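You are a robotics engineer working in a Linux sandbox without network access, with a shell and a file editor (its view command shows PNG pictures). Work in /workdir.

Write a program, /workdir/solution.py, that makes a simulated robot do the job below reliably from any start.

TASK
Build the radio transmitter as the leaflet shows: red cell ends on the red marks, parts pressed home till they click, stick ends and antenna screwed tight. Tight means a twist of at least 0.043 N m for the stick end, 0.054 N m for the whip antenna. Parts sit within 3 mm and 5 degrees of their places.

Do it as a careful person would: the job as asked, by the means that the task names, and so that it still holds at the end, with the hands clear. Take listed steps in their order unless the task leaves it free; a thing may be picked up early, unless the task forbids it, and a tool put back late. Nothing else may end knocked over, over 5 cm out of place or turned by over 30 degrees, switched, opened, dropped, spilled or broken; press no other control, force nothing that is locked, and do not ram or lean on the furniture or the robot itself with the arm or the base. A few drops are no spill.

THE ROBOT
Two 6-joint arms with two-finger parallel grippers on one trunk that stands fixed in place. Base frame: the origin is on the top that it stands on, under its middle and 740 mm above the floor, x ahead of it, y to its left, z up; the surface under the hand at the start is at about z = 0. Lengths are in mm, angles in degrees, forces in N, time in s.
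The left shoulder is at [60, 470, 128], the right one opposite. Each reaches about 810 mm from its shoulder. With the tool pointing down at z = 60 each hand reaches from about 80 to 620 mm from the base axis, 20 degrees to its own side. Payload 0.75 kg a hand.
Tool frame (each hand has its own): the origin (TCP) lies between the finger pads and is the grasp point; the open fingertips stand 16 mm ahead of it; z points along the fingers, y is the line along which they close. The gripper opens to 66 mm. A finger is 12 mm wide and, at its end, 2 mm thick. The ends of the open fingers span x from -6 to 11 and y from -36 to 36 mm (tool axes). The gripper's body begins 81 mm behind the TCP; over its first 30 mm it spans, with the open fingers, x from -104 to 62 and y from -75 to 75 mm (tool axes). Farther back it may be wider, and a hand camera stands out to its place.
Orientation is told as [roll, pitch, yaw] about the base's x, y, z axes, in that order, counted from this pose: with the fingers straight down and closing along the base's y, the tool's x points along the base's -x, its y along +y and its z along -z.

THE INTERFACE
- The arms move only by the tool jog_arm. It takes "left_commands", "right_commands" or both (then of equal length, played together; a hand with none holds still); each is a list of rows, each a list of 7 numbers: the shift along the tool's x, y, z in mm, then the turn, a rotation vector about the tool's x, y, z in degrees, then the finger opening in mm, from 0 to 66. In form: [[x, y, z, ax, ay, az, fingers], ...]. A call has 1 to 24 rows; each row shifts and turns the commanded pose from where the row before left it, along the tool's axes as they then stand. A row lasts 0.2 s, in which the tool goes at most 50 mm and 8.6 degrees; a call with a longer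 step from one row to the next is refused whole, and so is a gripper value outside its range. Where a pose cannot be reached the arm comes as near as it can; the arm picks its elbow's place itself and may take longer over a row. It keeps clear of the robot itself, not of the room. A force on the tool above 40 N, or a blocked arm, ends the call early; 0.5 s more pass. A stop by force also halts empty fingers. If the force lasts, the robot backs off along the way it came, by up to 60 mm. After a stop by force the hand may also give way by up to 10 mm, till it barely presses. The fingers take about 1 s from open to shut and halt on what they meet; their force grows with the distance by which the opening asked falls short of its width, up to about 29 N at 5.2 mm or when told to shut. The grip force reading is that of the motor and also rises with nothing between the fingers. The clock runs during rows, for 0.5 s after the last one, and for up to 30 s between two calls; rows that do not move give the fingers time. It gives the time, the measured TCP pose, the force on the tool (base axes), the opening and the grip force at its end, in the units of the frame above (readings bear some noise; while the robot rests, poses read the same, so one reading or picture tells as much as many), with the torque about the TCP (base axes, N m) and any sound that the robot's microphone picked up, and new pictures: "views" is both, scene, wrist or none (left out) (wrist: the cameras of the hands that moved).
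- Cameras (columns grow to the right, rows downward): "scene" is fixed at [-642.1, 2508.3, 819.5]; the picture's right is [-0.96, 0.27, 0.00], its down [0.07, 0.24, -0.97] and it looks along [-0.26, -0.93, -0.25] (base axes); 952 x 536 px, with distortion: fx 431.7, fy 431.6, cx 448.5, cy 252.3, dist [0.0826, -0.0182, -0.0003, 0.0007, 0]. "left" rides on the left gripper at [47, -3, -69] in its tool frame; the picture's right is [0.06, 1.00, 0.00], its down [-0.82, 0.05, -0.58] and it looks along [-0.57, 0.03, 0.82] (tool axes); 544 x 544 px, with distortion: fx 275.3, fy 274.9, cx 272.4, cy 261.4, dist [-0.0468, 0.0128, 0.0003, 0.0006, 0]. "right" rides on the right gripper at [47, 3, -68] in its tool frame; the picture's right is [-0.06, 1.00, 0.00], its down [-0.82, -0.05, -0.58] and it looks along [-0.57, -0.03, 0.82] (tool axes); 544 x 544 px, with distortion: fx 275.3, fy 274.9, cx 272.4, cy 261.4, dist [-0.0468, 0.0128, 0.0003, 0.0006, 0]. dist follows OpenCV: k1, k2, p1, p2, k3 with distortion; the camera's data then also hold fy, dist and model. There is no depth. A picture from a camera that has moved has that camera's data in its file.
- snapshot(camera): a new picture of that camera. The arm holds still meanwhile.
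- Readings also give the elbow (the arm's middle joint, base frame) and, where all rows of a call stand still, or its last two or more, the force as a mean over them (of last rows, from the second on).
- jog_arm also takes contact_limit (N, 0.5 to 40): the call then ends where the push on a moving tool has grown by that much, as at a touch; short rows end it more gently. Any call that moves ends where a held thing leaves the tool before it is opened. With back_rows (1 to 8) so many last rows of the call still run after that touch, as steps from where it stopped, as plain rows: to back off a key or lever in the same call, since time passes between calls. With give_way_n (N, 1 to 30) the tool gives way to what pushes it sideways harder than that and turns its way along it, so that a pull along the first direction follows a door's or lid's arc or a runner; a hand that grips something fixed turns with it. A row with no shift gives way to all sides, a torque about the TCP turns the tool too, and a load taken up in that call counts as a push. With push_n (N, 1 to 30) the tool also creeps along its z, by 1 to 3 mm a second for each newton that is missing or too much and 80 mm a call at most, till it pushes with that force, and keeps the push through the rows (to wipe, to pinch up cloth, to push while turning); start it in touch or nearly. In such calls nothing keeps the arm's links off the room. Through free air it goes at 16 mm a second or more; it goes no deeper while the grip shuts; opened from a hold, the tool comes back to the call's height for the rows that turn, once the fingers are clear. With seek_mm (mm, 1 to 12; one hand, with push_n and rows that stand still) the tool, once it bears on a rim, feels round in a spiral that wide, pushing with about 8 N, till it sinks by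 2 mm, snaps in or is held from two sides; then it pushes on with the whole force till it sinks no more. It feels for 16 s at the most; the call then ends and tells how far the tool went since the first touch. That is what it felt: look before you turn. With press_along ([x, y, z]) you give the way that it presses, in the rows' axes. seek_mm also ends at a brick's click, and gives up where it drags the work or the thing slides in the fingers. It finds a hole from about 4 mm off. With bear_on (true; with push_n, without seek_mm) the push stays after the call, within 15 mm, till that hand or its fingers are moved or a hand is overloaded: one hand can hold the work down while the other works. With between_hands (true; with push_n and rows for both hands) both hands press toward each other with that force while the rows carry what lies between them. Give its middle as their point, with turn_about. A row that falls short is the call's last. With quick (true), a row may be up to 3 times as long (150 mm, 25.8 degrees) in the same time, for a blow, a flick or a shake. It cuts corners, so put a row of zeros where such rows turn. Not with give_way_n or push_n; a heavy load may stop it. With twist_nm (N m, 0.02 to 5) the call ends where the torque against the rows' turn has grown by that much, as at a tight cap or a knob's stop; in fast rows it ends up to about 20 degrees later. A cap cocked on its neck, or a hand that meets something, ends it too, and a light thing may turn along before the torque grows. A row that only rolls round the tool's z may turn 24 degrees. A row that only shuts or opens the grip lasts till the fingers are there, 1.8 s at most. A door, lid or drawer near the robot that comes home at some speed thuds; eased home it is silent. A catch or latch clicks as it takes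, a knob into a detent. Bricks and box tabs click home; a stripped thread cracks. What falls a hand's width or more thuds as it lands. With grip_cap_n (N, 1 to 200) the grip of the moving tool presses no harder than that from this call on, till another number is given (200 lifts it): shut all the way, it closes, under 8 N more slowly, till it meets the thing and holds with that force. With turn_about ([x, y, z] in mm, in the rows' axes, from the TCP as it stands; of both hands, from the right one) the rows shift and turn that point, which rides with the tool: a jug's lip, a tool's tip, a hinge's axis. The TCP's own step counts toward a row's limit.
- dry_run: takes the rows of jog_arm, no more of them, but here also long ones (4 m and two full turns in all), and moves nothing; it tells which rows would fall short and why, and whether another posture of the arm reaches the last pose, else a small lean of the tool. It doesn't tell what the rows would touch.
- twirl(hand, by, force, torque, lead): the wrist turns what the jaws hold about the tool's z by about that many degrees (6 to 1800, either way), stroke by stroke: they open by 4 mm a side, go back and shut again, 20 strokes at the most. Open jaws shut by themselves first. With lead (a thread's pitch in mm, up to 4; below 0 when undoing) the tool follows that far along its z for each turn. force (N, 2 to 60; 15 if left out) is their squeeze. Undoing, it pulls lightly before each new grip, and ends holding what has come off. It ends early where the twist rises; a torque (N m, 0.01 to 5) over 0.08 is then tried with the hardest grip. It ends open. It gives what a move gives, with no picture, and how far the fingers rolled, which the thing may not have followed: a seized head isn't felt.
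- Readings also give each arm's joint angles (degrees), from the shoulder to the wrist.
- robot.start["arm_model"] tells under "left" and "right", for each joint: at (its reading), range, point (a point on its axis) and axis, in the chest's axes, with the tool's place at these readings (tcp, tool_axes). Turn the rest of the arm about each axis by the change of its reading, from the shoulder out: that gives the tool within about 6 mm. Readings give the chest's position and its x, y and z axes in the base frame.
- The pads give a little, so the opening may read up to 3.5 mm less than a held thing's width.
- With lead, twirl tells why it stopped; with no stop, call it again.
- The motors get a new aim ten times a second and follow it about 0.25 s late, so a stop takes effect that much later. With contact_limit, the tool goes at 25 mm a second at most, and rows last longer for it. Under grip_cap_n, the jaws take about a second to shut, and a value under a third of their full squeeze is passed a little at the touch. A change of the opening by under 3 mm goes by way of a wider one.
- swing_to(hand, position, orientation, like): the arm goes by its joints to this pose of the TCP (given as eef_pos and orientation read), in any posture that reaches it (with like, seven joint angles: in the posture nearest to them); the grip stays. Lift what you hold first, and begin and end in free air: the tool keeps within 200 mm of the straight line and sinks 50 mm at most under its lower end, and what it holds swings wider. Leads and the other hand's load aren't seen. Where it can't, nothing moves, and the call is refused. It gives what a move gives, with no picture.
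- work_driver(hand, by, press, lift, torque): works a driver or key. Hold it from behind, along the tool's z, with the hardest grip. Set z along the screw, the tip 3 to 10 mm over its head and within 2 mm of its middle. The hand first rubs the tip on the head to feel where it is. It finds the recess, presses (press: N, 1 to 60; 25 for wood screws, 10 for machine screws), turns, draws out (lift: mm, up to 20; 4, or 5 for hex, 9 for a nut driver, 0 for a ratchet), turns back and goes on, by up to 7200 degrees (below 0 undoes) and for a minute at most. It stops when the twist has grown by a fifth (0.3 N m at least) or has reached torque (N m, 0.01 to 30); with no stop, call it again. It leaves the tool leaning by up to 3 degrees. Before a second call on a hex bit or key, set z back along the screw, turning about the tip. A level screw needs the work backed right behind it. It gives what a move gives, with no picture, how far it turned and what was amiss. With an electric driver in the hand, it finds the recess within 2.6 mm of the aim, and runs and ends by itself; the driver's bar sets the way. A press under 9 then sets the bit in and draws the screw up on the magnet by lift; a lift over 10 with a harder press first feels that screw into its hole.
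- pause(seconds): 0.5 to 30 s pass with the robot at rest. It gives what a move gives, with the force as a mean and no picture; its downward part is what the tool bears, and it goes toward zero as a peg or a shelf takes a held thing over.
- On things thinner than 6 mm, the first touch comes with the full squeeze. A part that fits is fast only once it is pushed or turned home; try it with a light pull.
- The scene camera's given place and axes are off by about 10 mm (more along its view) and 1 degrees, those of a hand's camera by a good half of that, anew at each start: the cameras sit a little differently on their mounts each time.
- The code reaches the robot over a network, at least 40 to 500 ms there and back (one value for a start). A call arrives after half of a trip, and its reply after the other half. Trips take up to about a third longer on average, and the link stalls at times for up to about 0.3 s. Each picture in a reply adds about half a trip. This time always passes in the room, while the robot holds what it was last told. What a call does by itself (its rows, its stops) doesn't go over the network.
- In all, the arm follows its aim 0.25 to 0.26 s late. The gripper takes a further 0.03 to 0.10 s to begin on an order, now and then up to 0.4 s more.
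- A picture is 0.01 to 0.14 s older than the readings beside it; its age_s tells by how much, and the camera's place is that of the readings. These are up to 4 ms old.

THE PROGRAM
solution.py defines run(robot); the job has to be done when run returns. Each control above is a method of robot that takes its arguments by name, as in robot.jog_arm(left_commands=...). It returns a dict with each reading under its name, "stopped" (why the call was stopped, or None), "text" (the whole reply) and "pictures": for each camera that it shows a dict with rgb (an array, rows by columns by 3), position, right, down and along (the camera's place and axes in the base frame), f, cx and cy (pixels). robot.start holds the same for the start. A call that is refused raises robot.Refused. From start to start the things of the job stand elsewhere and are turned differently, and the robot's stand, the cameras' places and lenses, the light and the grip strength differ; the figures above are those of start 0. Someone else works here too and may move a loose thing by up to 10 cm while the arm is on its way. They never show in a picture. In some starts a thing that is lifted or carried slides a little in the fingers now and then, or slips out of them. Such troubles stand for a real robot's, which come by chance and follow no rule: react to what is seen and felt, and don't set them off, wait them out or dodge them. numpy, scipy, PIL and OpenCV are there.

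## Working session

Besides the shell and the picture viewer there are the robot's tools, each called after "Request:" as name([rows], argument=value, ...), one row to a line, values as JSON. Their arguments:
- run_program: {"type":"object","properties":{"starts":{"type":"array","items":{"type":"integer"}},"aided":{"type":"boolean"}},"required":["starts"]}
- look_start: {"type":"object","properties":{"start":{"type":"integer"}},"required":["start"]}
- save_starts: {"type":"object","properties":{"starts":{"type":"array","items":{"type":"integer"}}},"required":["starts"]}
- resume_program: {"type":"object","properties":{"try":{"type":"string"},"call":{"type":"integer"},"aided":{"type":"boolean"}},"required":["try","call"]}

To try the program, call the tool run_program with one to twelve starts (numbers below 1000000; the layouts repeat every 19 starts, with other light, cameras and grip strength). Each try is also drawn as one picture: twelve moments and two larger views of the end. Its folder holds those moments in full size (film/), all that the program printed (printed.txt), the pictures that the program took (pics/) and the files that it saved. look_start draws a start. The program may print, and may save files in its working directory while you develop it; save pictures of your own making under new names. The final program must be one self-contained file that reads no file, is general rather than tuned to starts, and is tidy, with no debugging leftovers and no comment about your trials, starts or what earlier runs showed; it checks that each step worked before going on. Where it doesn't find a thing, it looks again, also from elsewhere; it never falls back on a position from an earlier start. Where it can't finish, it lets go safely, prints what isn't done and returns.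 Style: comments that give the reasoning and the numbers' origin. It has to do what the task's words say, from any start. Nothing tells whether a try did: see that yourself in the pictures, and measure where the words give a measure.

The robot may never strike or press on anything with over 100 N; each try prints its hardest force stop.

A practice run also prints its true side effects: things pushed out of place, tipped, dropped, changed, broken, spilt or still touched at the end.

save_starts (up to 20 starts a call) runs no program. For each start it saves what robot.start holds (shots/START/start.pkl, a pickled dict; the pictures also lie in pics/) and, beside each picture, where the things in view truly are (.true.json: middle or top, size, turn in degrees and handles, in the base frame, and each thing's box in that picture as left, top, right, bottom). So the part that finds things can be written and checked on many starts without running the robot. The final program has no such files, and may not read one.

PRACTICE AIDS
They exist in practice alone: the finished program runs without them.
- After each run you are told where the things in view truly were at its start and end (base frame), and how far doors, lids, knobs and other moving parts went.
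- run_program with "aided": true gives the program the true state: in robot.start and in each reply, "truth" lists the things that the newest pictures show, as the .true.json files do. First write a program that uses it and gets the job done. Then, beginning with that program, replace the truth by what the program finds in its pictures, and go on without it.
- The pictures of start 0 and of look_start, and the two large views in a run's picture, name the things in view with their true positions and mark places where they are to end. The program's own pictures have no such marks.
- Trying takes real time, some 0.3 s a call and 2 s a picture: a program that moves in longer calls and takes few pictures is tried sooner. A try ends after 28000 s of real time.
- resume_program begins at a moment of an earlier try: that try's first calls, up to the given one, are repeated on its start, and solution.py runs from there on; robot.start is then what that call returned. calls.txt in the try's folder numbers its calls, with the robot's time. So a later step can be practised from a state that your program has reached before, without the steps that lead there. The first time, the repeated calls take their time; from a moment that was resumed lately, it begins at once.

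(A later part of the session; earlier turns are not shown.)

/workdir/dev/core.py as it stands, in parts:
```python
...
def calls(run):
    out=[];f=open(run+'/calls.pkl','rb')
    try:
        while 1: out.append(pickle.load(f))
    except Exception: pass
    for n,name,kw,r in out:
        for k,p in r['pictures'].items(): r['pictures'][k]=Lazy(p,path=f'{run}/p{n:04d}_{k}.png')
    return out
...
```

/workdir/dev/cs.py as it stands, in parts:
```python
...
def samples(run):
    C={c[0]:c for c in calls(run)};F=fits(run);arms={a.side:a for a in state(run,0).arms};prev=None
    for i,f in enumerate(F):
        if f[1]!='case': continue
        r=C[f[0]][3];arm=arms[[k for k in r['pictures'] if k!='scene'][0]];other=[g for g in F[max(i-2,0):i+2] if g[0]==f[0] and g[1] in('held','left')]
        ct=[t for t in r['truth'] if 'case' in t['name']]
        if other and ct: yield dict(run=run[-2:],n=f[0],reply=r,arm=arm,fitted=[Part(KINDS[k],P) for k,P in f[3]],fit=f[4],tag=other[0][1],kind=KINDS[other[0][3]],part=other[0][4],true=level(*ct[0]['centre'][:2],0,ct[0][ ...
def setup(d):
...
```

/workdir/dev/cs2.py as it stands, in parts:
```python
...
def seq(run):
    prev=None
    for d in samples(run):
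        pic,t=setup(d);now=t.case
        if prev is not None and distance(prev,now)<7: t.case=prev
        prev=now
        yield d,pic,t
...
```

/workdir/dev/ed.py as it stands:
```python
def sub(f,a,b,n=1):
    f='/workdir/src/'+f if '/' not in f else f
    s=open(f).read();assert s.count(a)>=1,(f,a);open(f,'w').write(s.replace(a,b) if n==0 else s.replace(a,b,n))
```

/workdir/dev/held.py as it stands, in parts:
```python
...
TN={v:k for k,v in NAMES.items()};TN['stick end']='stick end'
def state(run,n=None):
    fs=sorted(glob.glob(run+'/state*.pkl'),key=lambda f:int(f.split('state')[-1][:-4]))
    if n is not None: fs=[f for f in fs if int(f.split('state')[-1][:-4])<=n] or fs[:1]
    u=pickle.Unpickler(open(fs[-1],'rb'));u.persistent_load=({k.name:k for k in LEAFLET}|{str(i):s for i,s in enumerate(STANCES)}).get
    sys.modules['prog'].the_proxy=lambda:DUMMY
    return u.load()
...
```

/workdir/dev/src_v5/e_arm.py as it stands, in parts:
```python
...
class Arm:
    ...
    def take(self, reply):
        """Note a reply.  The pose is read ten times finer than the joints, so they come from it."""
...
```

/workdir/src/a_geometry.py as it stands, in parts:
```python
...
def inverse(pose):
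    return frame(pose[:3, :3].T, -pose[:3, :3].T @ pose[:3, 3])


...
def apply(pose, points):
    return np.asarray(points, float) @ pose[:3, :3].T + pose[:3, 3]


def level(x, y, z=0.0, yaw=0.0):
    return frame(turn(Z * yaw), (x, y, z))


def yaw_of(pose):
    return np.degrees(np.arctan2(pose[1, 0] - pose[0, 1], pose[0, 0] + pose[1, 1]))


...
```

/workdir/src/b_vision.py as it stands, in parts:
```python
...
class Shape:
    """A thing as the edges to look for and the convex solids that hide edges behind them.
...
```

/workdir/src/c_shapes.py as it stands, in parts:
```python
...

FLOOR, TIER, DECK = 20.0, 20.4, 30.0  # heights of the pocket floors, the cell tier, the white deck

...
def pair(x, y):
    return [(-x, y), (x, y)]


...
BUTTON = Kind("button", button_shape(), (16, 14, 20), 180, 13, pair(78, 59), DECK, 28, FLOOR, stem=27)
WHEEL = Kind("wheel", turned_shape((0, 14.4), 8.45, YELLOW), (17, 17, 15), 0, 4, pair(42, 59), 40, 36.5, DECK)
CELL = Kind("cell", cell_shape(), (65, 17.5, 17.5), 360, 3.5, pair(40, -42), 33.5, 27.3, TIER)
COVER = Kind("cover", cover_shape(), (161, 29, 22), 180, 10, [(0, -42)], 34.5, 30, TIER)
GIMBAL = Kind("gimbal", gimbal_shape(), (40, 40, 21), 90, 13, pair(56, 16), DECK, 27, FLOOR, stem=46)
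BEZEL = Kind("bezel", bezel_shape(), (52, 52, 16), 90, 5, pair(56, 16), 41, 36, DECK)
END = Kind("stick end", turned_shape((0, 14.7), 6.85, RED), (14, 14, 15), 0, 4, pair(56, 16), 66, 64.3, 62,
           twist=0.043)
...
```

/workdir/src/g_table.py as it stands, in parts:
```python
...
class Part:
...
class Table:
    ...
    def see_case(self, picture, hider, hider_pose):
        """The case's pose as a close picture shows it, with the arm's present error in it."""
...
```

```bash
cd /workdir/dev && cat > st.py <<'E'
import re,glob,sys,numpy as np,collections
np.set_printoptions(precision=2,suppress=True,linewidth=170)
L=collections.defaultdict(list);N=collections.Counter();P=collections.defaultdict(list);A=collections.defaultdict(list)
for run in sorted(sum((glob.glob('/workdir/runs/'+r+'*') for r in sys.argv[1:]),[])):
    first=False;f=0
    for l in open(run+'/log.txt'):
        m=re.search(r'ENTERED (.*) (\d) ([\d.]+)',l)
        if m: first=True;k=m[1];N[k]+=1;f=0;A[k].append(int(m[2]))
        m=re.search(r' press (\d+)',l)
        if m: f=int(m[1])
        m=re.search(r'\[(\d+) .*LEFT AT [a-z ]+ ([\d.]+) [\d.]+ \[(.*)\]',l)
        if m and first: L[k].append((run[-2:]+':'+m[1],float(m[2]),*map(float,m[3].split())));first=False;P[k].append(f)
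        if 'NO SNAP' in l: N[k,'nosnap']+=1;P[k][-1]=99
for k,v in L.items():
    a=np.array([x[1:] for x in v]);print(k,N[k],'nosnap',N[k,'nosnap'],'sup',np.percentile(a[:,0],[0,10,50]),'xy max %.1f'%np.hypot(a[:,1],a[:,2]).max(),'z',np.percentile(a[:,3],[0,10,50,90,100]),dict(sorted(collections.Counter(P[k]).items())),'tries',np.bincount(A[k]),[x[0] for x in v if x[1]<.55])
E
python st.py 022 024; grep -h -A8 "NO SNAP" ../runs/02[24]*/log.txt | grep -E "NO SNAP|press|DONE" | cut -c1-120 | head -60
```

```text
screen 22 nosnap 0 sup [0.84 0.9  0.94] xy max 0.8 z [20.65 20.78 21.02 21.81 21.95] {10: 2, 18: 5, 25: 15} tries [20  1  0  1] []
button 44 nosnap 1 sup [0.26 0.6  0.68] xy max 0.7 z [18.98 19.91 20.56 21.18 24.56] {0: 2, 10: 3, 18: 28, 25: 10, 99: 1} tries [40  2  2] ['56:88']
wheel 44 nosnap 0 sup [0.9  0.95 0.98] xy max 0.7 z [30.23 30.47 31.   31.54 31.65] {0: 41, 10: 2, 18: 1} tries [41  2  1] []
cell 44 nosnap 0 sup [0.34 0.45 0.62] xy max 1.4 z [18.73 19.54 20.65 22.73 23.47] {0: 2, 10: 10, 18: 22, 25: 9, 31: 1} tries [36  3  4  1] ['38:250', '39:177', '40:192', '41:169', '41:186', '42:170', '43:211', '43:245', '44:172', '45:282', '46:250', '47:179', '53:198', '65:174', '65:198']
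cover 14 nosnap 1 sup [0.17 0.31 0.88] xy max 1.1 z [18.17 18.42 19.36 25.36 26.69] {0: 6, 10: 6, 25: 1, 99: 1} tries [12  1  1] ['39:305', '42:209', '53:325']
gimbal 28 nosnap 0 sup [0.78 0.85 0.89] xy max 1.0 z [19.89 20.33 20.8  21.18 21.66] {0: 28} tries [26  1  1] []
bezel 28 nosnap 0 sup [0.65 0.73 0.78] xy max 1.4 z [29.48 29.74 30.21 30.62 31.1 ] {0: 23, 10: 4, 18: 1} tries [25  2  0  1] []
stick end 28 nosnap 0 sup [0.73 0.79 0.84] xy max 1.1 z [58.93 61.58 62.2  63.27 63.6 ] {0: 28} tries [26  2] []
antenna 13 nosnap 0 sup [0.7  0.77 0.86] xy max 1.0 z [31.51 31.73 32.48 33.53 34.13] {0: 13} tries [11  2] []
[325 1295s]   NO SNAP cover
[331 1308s]    press 10 [176.97  97.51  49.68] F [ 0.1 -4.1 12.8] 
[332 1312s]    press 18 [176.92  97.62  49.55] F [ 0.1 -3.9 19. ] 
[333 1315s]    press 25 [176.66  97.73  49.53] F [-0.5 -2.5 23.7] 
[334 1319s]    press 31 [176.5   97.99  49.62] F [ 0.2 -7.2 32.6] 
[335 1322s]    press 37 [176.23  98.27  49.51] F [ 1.9 -9.  35.1] 
[337 1332s]   DONE cover False 
[88 391s]   NO SNAP button
[91 400s]    press 10 [213.92 -30.85  57.1 ] F [0.3 3.6 8.2] 
[92 403s]    press 18 [213.32 -32.25  57.13] F [ 1.6  3.4 15.8] 
[93 406s]    press 25 [213.1  -33.48  57.  ] F [ 2.5  5.4 22.6] 
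[94 409s]    press 31 [212.74 -35.06  56.72] F [ 2.6  5.2 30.9] 
[95 412s]    press 37 [212.66 -37.65  56.46] F [ 2.9  5.2 37.1] 
[97 421s]   DONE button False 
```

```bash
cd /workdir/dev && python - <<'E'
from ed import sub
sub('c_shapes.py','FLOOR, TIER, DECK = 20.0, 20.4, 30.0','FLOOR, TIER, DECK = 20.8, 20.4, 30.0')
sub('c_shapes.py','pair(42, 59), 40, 36.5, DECK)','pair(42, 59), 40, 36.5, 31)')
sub('c_shapes.py','33.5, 27.3, TIER)','33.5, 27.3, FLOOR)')
sub('c_shapes.py','34.5, 30, TIER)','34.5, 30, 19.8)')
sub('c_shapes.py','41, 36, DECK)','41, 36, 30.4)')
sub('/workdir/dev/cs.py',"fitted=[Part(KINDS[k],P) for k,P in f[3]]","fitted=[Part(KINDS[k],level(*P[:2,3],59.4 if k=='stick end' else KINDS[k].seat,yaw_of(P))) for k,P in f[3]]")
E
cat > cs6.py <<'E'
from cs2 import *
def bench(run):
    out={};key=0;last=None
    for d,pic,t in seq(run):
        k=d['kind'];arm=d['arm']
        if not(k.twist and d['tag']=='left' and abs(arm.joints[5])>150): continue
        if last is None or d['n']-last>12: key+=1
        last=d['n'];P=inverse(d['fit'])@d['part'];site=min(k.sites,key=lambda s:np.hypot(*(s-P[:2,3])));G=level(*site,61 if k is END else 32)
        x=min([x for x in d['reply']['truth'] if x['name']==TN[k.name]],key=lambda x:np.linalg.norm(x['centre'][:2]-apply(t.case,G[:3,3])[:2]));row=[*(apply(pic.camera@d['fit'],G[:3,3])[:2]-x['centre'][:2]),0,0]
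        c0=t.case
        for mode in (0,1):
            sup=[];core.say=lambda *a:sup.append(a[1:3]);t.case=c0
            if mode: t.fitted=t.fitted+[Part(k,G)]
            try: seen=t.see_case(pic,Shape() if mode else k.shape,c0@G)
            except Trouble: seen=c0
            row+=[*(apply(seen,G[:3,3])[:2]-x['centre'][:2]),seen[2,3],sup[0][0]]
        out.setdefault((run[-2:],key,k.name),[]).append(row)
    return out
for o in Pool(2).map(bench,sorted(glob.glob('/workdir/runs/024*'))):
    for k,v in o.items():
        a=np.array(v).reshape(len(v),3,4);print(*k,len(v),' | '.join('%.1f %.1f sd %.2f z %.1f sup %.2f'%(*a[:,i,:2].mean(0),np.hypot(*a[:,i,:2].std(0)),a[:,i,2].mean(),a[:,i,3].min()) for i in range(3)))
E
python cs6.py; python cs2.py 024 | grep held
```

```text
48 1 stick end 9 4.5 1.4 sd 0.40 z 0.0 sup 0.00 | 4.5 1.5 sd 0.38 z 0.5 sup 0.77 | 4.5 1.5 sd 0.38 z 0.5 sup 0.76
48 2 stick end 3 4.6 1.6 sd 0.61 z 0.0 sup 0.00 | 4.6 1.7 sd 0.67 z 0.5 sup 0.77 | 4.6 1.7 sd 0.67 z 0.5 sup 0.76
49 1 stick end 10 3.0 1.7 sd 0.53 z 0.0 sup 0.00 | 3.2 1.5 sd 0.54 z 0.2 sup 0.76 | 3.1 1.5 sd 0.54 z 0.2 sup 0.74
49 2 stick end 11 2.8 1.1 sd 0.46 z 0.0 sup 0.00 | 3.0 1.0 sd 0.44 z 0.1 sup 0.75 | 3.0 1.0 sd 0.43 z 0.1 sup 0.74
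49 3 antenna 8 2.9 0.6 sd 0.76 z 0.0 sup 0.00 | 2.6 1.0 sd 0.56 z 0.2 sup 0.73 | 2.6 1.0 sd 0.56 z 0.2 sup 0.70
50 1 stick end 9 3.2 -2.4 sd 0.55 z 0.0 sup 0.00 | 3.3 -2.5 sd 0.58 z 0.1 sup 0.82 | 3.3 -2.5 sd 0.57 z 0.1 sup 0.78
50 2 stick end 10 4.2 -2.2 sd 0.16 z 0.0 sup 0.00 | 4.3 -2.2 sd 0.19 z 0.4 sup 0.83 | 4.3 -2.2 sd 0.19 z 0.4 sup 0.81
50 3 antenna 7 3.5 -2.6 sd 0.44 z 0.0 sup 0.00 | 3.4 -2.7 sd 0.25 z 0.2 sup 0.66 | 3.4 -2.7 sd 0.24 z 0.0 sup 0.66
51 1 stick end 10 -0.7 -2.5 sd 0.66 z 0.0 sup 0.00 | -0.5 -2.5 sd 0.66 z 0.0 sup 0.72 | -0.5 -2.5 sd 0.65 z 0.0 sup 0.72
51 2 stick end 10 0.9 -2.9 sd 0.42 z 0.0 sup 0.00 | 1.0 -2.9 sd 0.42 z 0.1 sup 0.75 | 1.0 -2.9 sd 0.41 z 0.1 sup 0.74
51 3 antenna 4 1.0 -3.0 sd 0.64 z 0.0 sup 0.00 | 0.2 -3.1 sd 0.38 z 0.3 sup 0.61 | 0.2 -3.1 sd 0.27 z 0.1 sup 0.62
52 1 stick end 11 -1.0 3.0 sd 0.47 z 0.0 sup 0.00 | -0.9 3.0 sd 0.47 z 0.0 sup 0.74 | -0.9 3.0 sd 0.48 z 0.0 sup 0.73
52 2 stick end 11 -2.0 3.0 sd 0.46 z 0.0 sup 0.00 | -1.9 3.0 sd 0.45 z 0.2 sup 0.76 | -1.9 3.0 sd 0.46 z 0.2 sup 0.73
52 3 antenna 10 -1.4 4.0 sd 0.38 z 0.0 sup 0.00 | -1.5 4.0 sd 0.40 z -0.0 sup 0.64 | -1.5 3.9 sd 0.41 z -0.1 sup 0.62
53 1 stick end 10 -0.5 -1.2 sd 0.61 z 0.0 sup 0.00 | -0.5 -1.1 sd 0.59 z -0.3 sup 0.57 | -0.5 -1.1 sd 0.59 z -0.3 sup 0.55
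53 2 stick end 10 -0.9 -1.4 sd 0.64 z 0.0 sup 0.00 | -0.9 -1.4 sd 0.62 z -0.1 sup 0.73 | -0.9 -1.4 sd 0.61 z -0.1 sup 0.71
53 3 antenna 8 -0.5 -1.2 sd 0.49 z 0.0 sup 0.00 | -0.6 -1.3 sd 0.48 z -0.0 sup 0.52 | -0.6 -1.3 sd 0.46 z -0.1 sup 0.53
54 1 stick end 10 -1.4 0.9 sd 0.49 z 0.0 sup 0.00 | -1.7 1.3 sd 0.48 z 0.2 sup 0.76 | -1.7 1.3 sd 0.48 z 0.2 sup 0.74
54 2 stick end 9 -1.5 1.9 sd 0.56 z 0.0 sup 0.00 | -1.5 1.7 sd 0.56 z 0.0 sup 0.71 | -1.5 1.7 sd 0.58 z 0.0 sup 0.68
54 3 antenna 8 -2.3 1.6 sd 0.57 z 0.0 sup 0.00 | -2.1 1.4 sd 0.40 z -0.5 sup 0.64 | -2.0 1.4 sd 0.42 z -0.6 sup 0.63
55 1 stick end 10 3.6 -4.4 sd 0.51 z 0.0 sup 0.00 | 3.9 -4.6 sd 0.55 z 0.5 sup 0.76 | 3.9 -4.6 sd 0.55 z 0.5 sup 0.75
55 2 stick end 10 4.9 -4.7 sd 0.33 z 0.0 sup 0.00 | 5.0 -4.7 sd 0.34 z 0.3 sup 0.78 | 5.0 -4.7 sd 0.34 z 0.3 sup 0.75
55 3 antenna 8 4.8 -5.1 sd 0.70 z 0.0 sup 0.00 | 4.3 -5.0 sd 0.46 z 0.0 sup 0.69 | 4.3 -5.0 sd 0.45 z 0.1 sup 0.70
56 1 stick end 11 5.0 3.5 sd 0.51 z 0.0 sup 0.00 | 5.0 3.7 sd 0.50 z -0.2 sup 0.63 | 5.0 3.7 sd 0.49 z -0.1 sup 0.61
56 2 stick end 9 5.1 4.6 sd 0.45 z 0.0 sup 0.00 | 5.1 4.6 sd 0.44 z -0.2 sup 0.78 | 5.1 4.6 sd 0.44 z -0.2 sup 0.75
56 3 antenna 8 5.3 3.9 sd 0.43 z 0.0 sup 0.00 | 5.3 3.8 sd 0.46 z -0.3 sup 0.65 | 5.4 3.8 sd 0.44 z -0.2 sup 0.66
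57 1 stick end 9 7.1 -0.5 sd 0.60 z 0.0 sup 0.00 | 7.1 -0.6 sd 0.59 z 0.5 sup 0.73 | 7.1 -0.6 sd 0.59 z 0.5 sup 0.72
57 2 stick end 10 7.2 -0.4 sd 0.56 z 0.0 sup 0.00 | 7.1 -0.3 sd 0.52 z 0.5 sup 0.75 | 7.1 -0.3 sd 0.52 z 0.5 sup 0.72
57 3 antenna 7 7.7 0.0 sd 0.60 z 0.0 sup 0.00 | 7.7 0.0 sd 0.58 z 0.2 sup 0.57 | 7.7 -0.0 sd 0.57 z -0.0 sup 0.63
64 1 stick end 10 -0.2 -0.1 sd 0.64 z 0.0 sup 0.00 | -0.2 -0.2 sd 0.64 z 0.3 sup 0.65 | -0.2 -0.1 sd 0.63 z 0.3 sup 0.63
64 2 stick end 10 0.0 0.0 sd 0.43 z 0.0 sup 0.00 | -0.0 -0.0 sd 0.45 z 0.2 sup 0.68 | -0.1 -0.0 sd 0.45 z 0.2 sup 0.65
64 3 antenna 8 -0.1 -0.2 sd 0.58 z 0.0 sup 0.00 | -0.1 -0.2 sd 0.55 z 0.0 sup 0.58 | -0.1 -0.3 sd 0.55 z -0.1 sup 0.60
65 1 stick end 10 0.0 -0.1 sd 0.61 z 0.0 sup 0.00 | 0.3 -0.3 sd 0.63 z 0.3 sup 0.78 | 0.3 -0.3 sd 0.64 z 0.3 sup 0.76
65 2 stick end 10 1.0 -0.4 sd 0.61 z 0.0 sup 0.00 | 1.0 -0.5 sd 0.62 z 0.2 sup 0.77 | 1.0 -0.5 sd 0.61 z 0.2 sup 0.76
65 3 antenna 7 1.2 -0.6 sd 0.31 z 0.0 sup 0.00 | 1.2 -0.8 sd 0.34 z 0.4 sup 0.68 | 1.2 -0.8 sd 0.34 z 0.3 sup 0.65
screen    held n  41 sup 0.88 p5 0.78 votes 312 | z  0.08 sd 0.23 | rel xy 0.53 z  0.54 sd 0.35 | 0 
button    held n  83 sup 0.90 p5 0.80 votes 230 | z  0.02 sd 0.30 | rel xy 0.99 z  0.21 sd 0.63 | 0 
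wheel     held n  96 sup 0.82 p5 0.72 votes 299 | z  0.05 sd 0.29 | rel xy 0.73 z  0.07 sd 0.40 | 0 
cell      held n 119 sup 0.81 p5 0.65 votes 199 | z  0.11 sd 0.27 | rel xy 1.03 z  0.27 sd 0.63 | 1 64:218
cover     held n 161 sup 0.79 p5 0.61 votes 237 | z  0.02 sd 0.34 | rel xy nan z   nan sd nan | 0 
gimbal    held n  97 sup 0.76 p5 0.61 votes 402 | z  0.09 sd 0.25 | rel xy 0.77 z  0.52 sd 0.42 | 0 
bezel     held n 105 sup 0.73 p5 0.60 votes 375 | z  0.20 sd 0.28 | rel xy 0.75 z -0.25 sd 0.31 | 0 
stick end held n  91 sup 0.76 p5 0.60 votes 399 | z  0.04 sd 0.29 | rel xy 1.55 z  0.11 sd 1.26 | 3 48:387 48:388 48:389
antenna   held n  41 sup 0.72 p5 0.62 votes 353 | z -0.15 sd 0.29 | rel xy 1.01 z  0.28 sd 0.77 | 0 
```

```bash
cd /workdir/dev && cat > scz.py <<'E'
from held import *
for run in sorted(sum((glob.glob('/workdir/runs/'+r+'*') for r in sys.argv[1:]),[])):
    C=calls(run);arms={a.side:a for a in state(run,0).arms};last=None;o=''
    for i,(n,name,kw,r) in enumerate(C):
        if 'twist_nm' not in kw: continue
        side='left' if 'left_commands' in kw else 'right';arm=arms[side];z=[]
        for j in (i-3,i-2,i-1,i): arm.take(C[j][3]);z.append(apply(arm.pose,Z*TIP)[2])
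        if last is None or n-last>9: o+='\n'+run[-2:]+side[0]+' '
        last=n;o+='%.0f,%.0f,%.0f(%.0f) '%(z[0],z[2],z[3],r[side+'_contact_force'][2])
    print(o,end='')
E
python scz.py 024 | cut -c1-175
```

```text
48r 67,66,65(-0) 66,68,67(0) 66,66,67(0) 66,66,66(0) 66,66,65(0) 64,64,63(-0) 64,64,63(0) 64,64,63(-0) 
48r 63,63,64(-3) 63,64,64(0) 
49r 65,66,65(-2) 66,67,67(0) 66,66,66(0) 65,65,64(-6) 64,64,65(1) 65,65,66(-2) 64,64,64(-0) 62,63,62(1) 
49l 66,66,66(-1) 65,65,66(1) 66,67,66(-0) 67,66,66(1) 64,64,63(-1) 63,63,63(1) 63,64,62(-0) 62,63,62(2) 60,60,60(2) 
49l 55,55,53(1) 55,57,55(2) 53,57,57(0) 50,49,48(1) 52,50,50(-1) 49,49,52(-4) 
50l 68,69,69(0) 69,69,69(0) 67,67,67(0) 67,67,67(2) 67,67,66(1) 66,66,66(1) 63,62,62(-0) 61,63,63(-1) 
50l 66,65,65(1) 65,65,65(0) 66,67,66(-1) 66,66,66(-1) 67,67,67(1) 67,67,67(0) 63,62,62(0) 64,64,64(1) 
50l 55,52,52(-4) 53,53,53(-1) 54,54,54(0) 52,50,50(-3) 51,50,50(1) 54,54,54(1) 
51r 66,66,67(-2) 67,67,67(0) 66,64,63(-0) 67,69,68(1) 65,63,63(-2) 65,65,65(0) 63,63,63(1) 63,63,63(2) 64,64,64(-1) 
51l 67,66,66(-2) 66,66,66(-0) 66,66,66(-1) 66,66,66(4) 66,66,67(0) 64,63,64(-3) 63,64,64(0) 66,66,66(0) 
51r 54,56,55(1) 54,57,58(-0) 55,54,53(-5) 
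52l 67,67,67(0) 68,70,69(-1) 68,68,67(-4) 68,68,68(0) 64,63,63(1) 64,64,65(0) 65,65,64(-2) 63,63,63(1) 63,63,63(5) 
52l 68,69,68(0) 67,66,66(0) 66,66,66(-3) 66,66,65(1) 65,64,64(-1) 64,64,65(0) 64,64,63(-1) 63,63,63(-0) 63,63,63(0) 
52l 55,55,54(0) 54,54,54(0) 53,54,53(1) 52,53,52(1) 51,51,51(0) 51,52,52(-1) 52,52,52(-0) 51,50,50(1) 50,51,51(0) 
53r 68,67,67(1) 66,66,65(2) 65,65,65(0) 65,65,65(1) 65,65,66(-1) 66,66,66(1) 62,62,62(0) 64,64,63(4) 
53l 66,67,68(-4) 68,68,68(-4) 67,68,68(0) 68,68,68(-0) 65,66,66(-0) 66,66,66(-0) 64,63,64(1) 64,64,65(-0) 65,65,65(0) 
53r 54,55,54(-2) 53,53,53(3) 52,52,52(0) 51,51,51(-0) 51,51,51(2) 52,52,52(2) 
54r 68,70,69(-0) 66,66,66(-1) 66,67,67(-1) 66,66,66(0) 66,66,66(-0) 66,66,66(-0) 66,65,65(1) 62,62,62(2) 
54l 67,67,66(0) 66,66,66(0) 65,64,64(-1) 65,65,64(0) 65,66,66(-1) 66,66,66(0) 64,65,65(-0) 64,64,64(-0) 
54r 54,51,50(7) 56,57,56(2) 53,52,51(-4) 53,51,50(0) 51,51,51(-3) 50,50,50(0) 
55r 64,64,64(-1) 64,64,64(0) 64,64,64(1) 65,66,66(-1) 66,66,66(-0) 66,66,65(0) 65,65,65(-0) 63,63,63(2) 
55l 67,68,67(0) 68,66,66(-1) 66,66,66(-2) 66,66,66(-4) 64,64,64(-0) 64,64,66(-1) 63,64,65(1) 63,63,63(2) 
55r 53,56,56(2) 56,60,62(0) 51,51,50(-2) 53,54,55(-2) 53,54,53(3) 53,54,54(6) 
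56r 64,63,63(-1) 65,66,66(-1) 66,66,66(0) 65,64,64(1) 64,64,64(-2) 63,63,64(0) 63,63,64(-0) 64,64,64(0) 63,64,64(0) 
56r 67,65,65(-0) 63,61,61(0) 64,67,65(1) 65,66,66(0) 64,66,65(3) 63,62,62(-2) 62,62,61(1) 64,62,62(1) 
56r 53,52,52(-2) 52,52,51(-0) 51,51,51(-1) 50,50,50(0) 50,50,50(0) 50,50,50(1) 
57l 67,69,68(0) 66,66,66(0) 66,66,66(-2) 66,65,65(-1) 65,65,65(0) 63,62,62(0) 64,66,66(0) 63,63,63(-1) 
57r 66,63,63(-2) 67,71,71(-0) 67,66,66(-0) 67,66,66(-0) 62,66,66(0) 65,65,65(5) 65,66,65(1) 63,62,62(1) 
57l 56,56,55(0) 54,54,54(-3) 55,55,54(2) 52,51,51(-2) 52,52,52(1) 51,51,51(-3) 
64l 70,71,70(0) 67,67,67(-0) 66,66,65(-3) 65,65,64(-1) 65,64,63(-3) 65,65,64(2) 64,63,63(-0) 63,63,62(-1) 64,65,64(2) 
64l 68,68,68(-3) 67,67,67(0) 67,67,68(0) 67,66,66(-2) 66,66,66(-0) 66,66,66(-1) 66,66,66(1) 63,63,63(-0) 62,64,64(0) 
64l 54,54,54(-0) 54,54,54(0) 55,55,55(-0) 55,56,55(-0) 55,55,55(1) 54,54,54(0) 
65r 67,67,67(-1) 65,66,65(0) 66,66,65(0) 64,65,64(0) 64,65,64(1) 64,64,63(1) 62,63,63(0) 62,62,63(-0) 
65l 66,66,65(0) 66,66,65(-0) 64,64,63(2) 64,65,65(-0) 64,65,65(0) 64,65,64(0) 62,61,61(0) 63,64,64(1) 
65l 54,53,53(2) 53,53,52(-0) 52,50,50(0) 53,53,53(0) 53,54,54(-0) 51,51,51(-1) 
```

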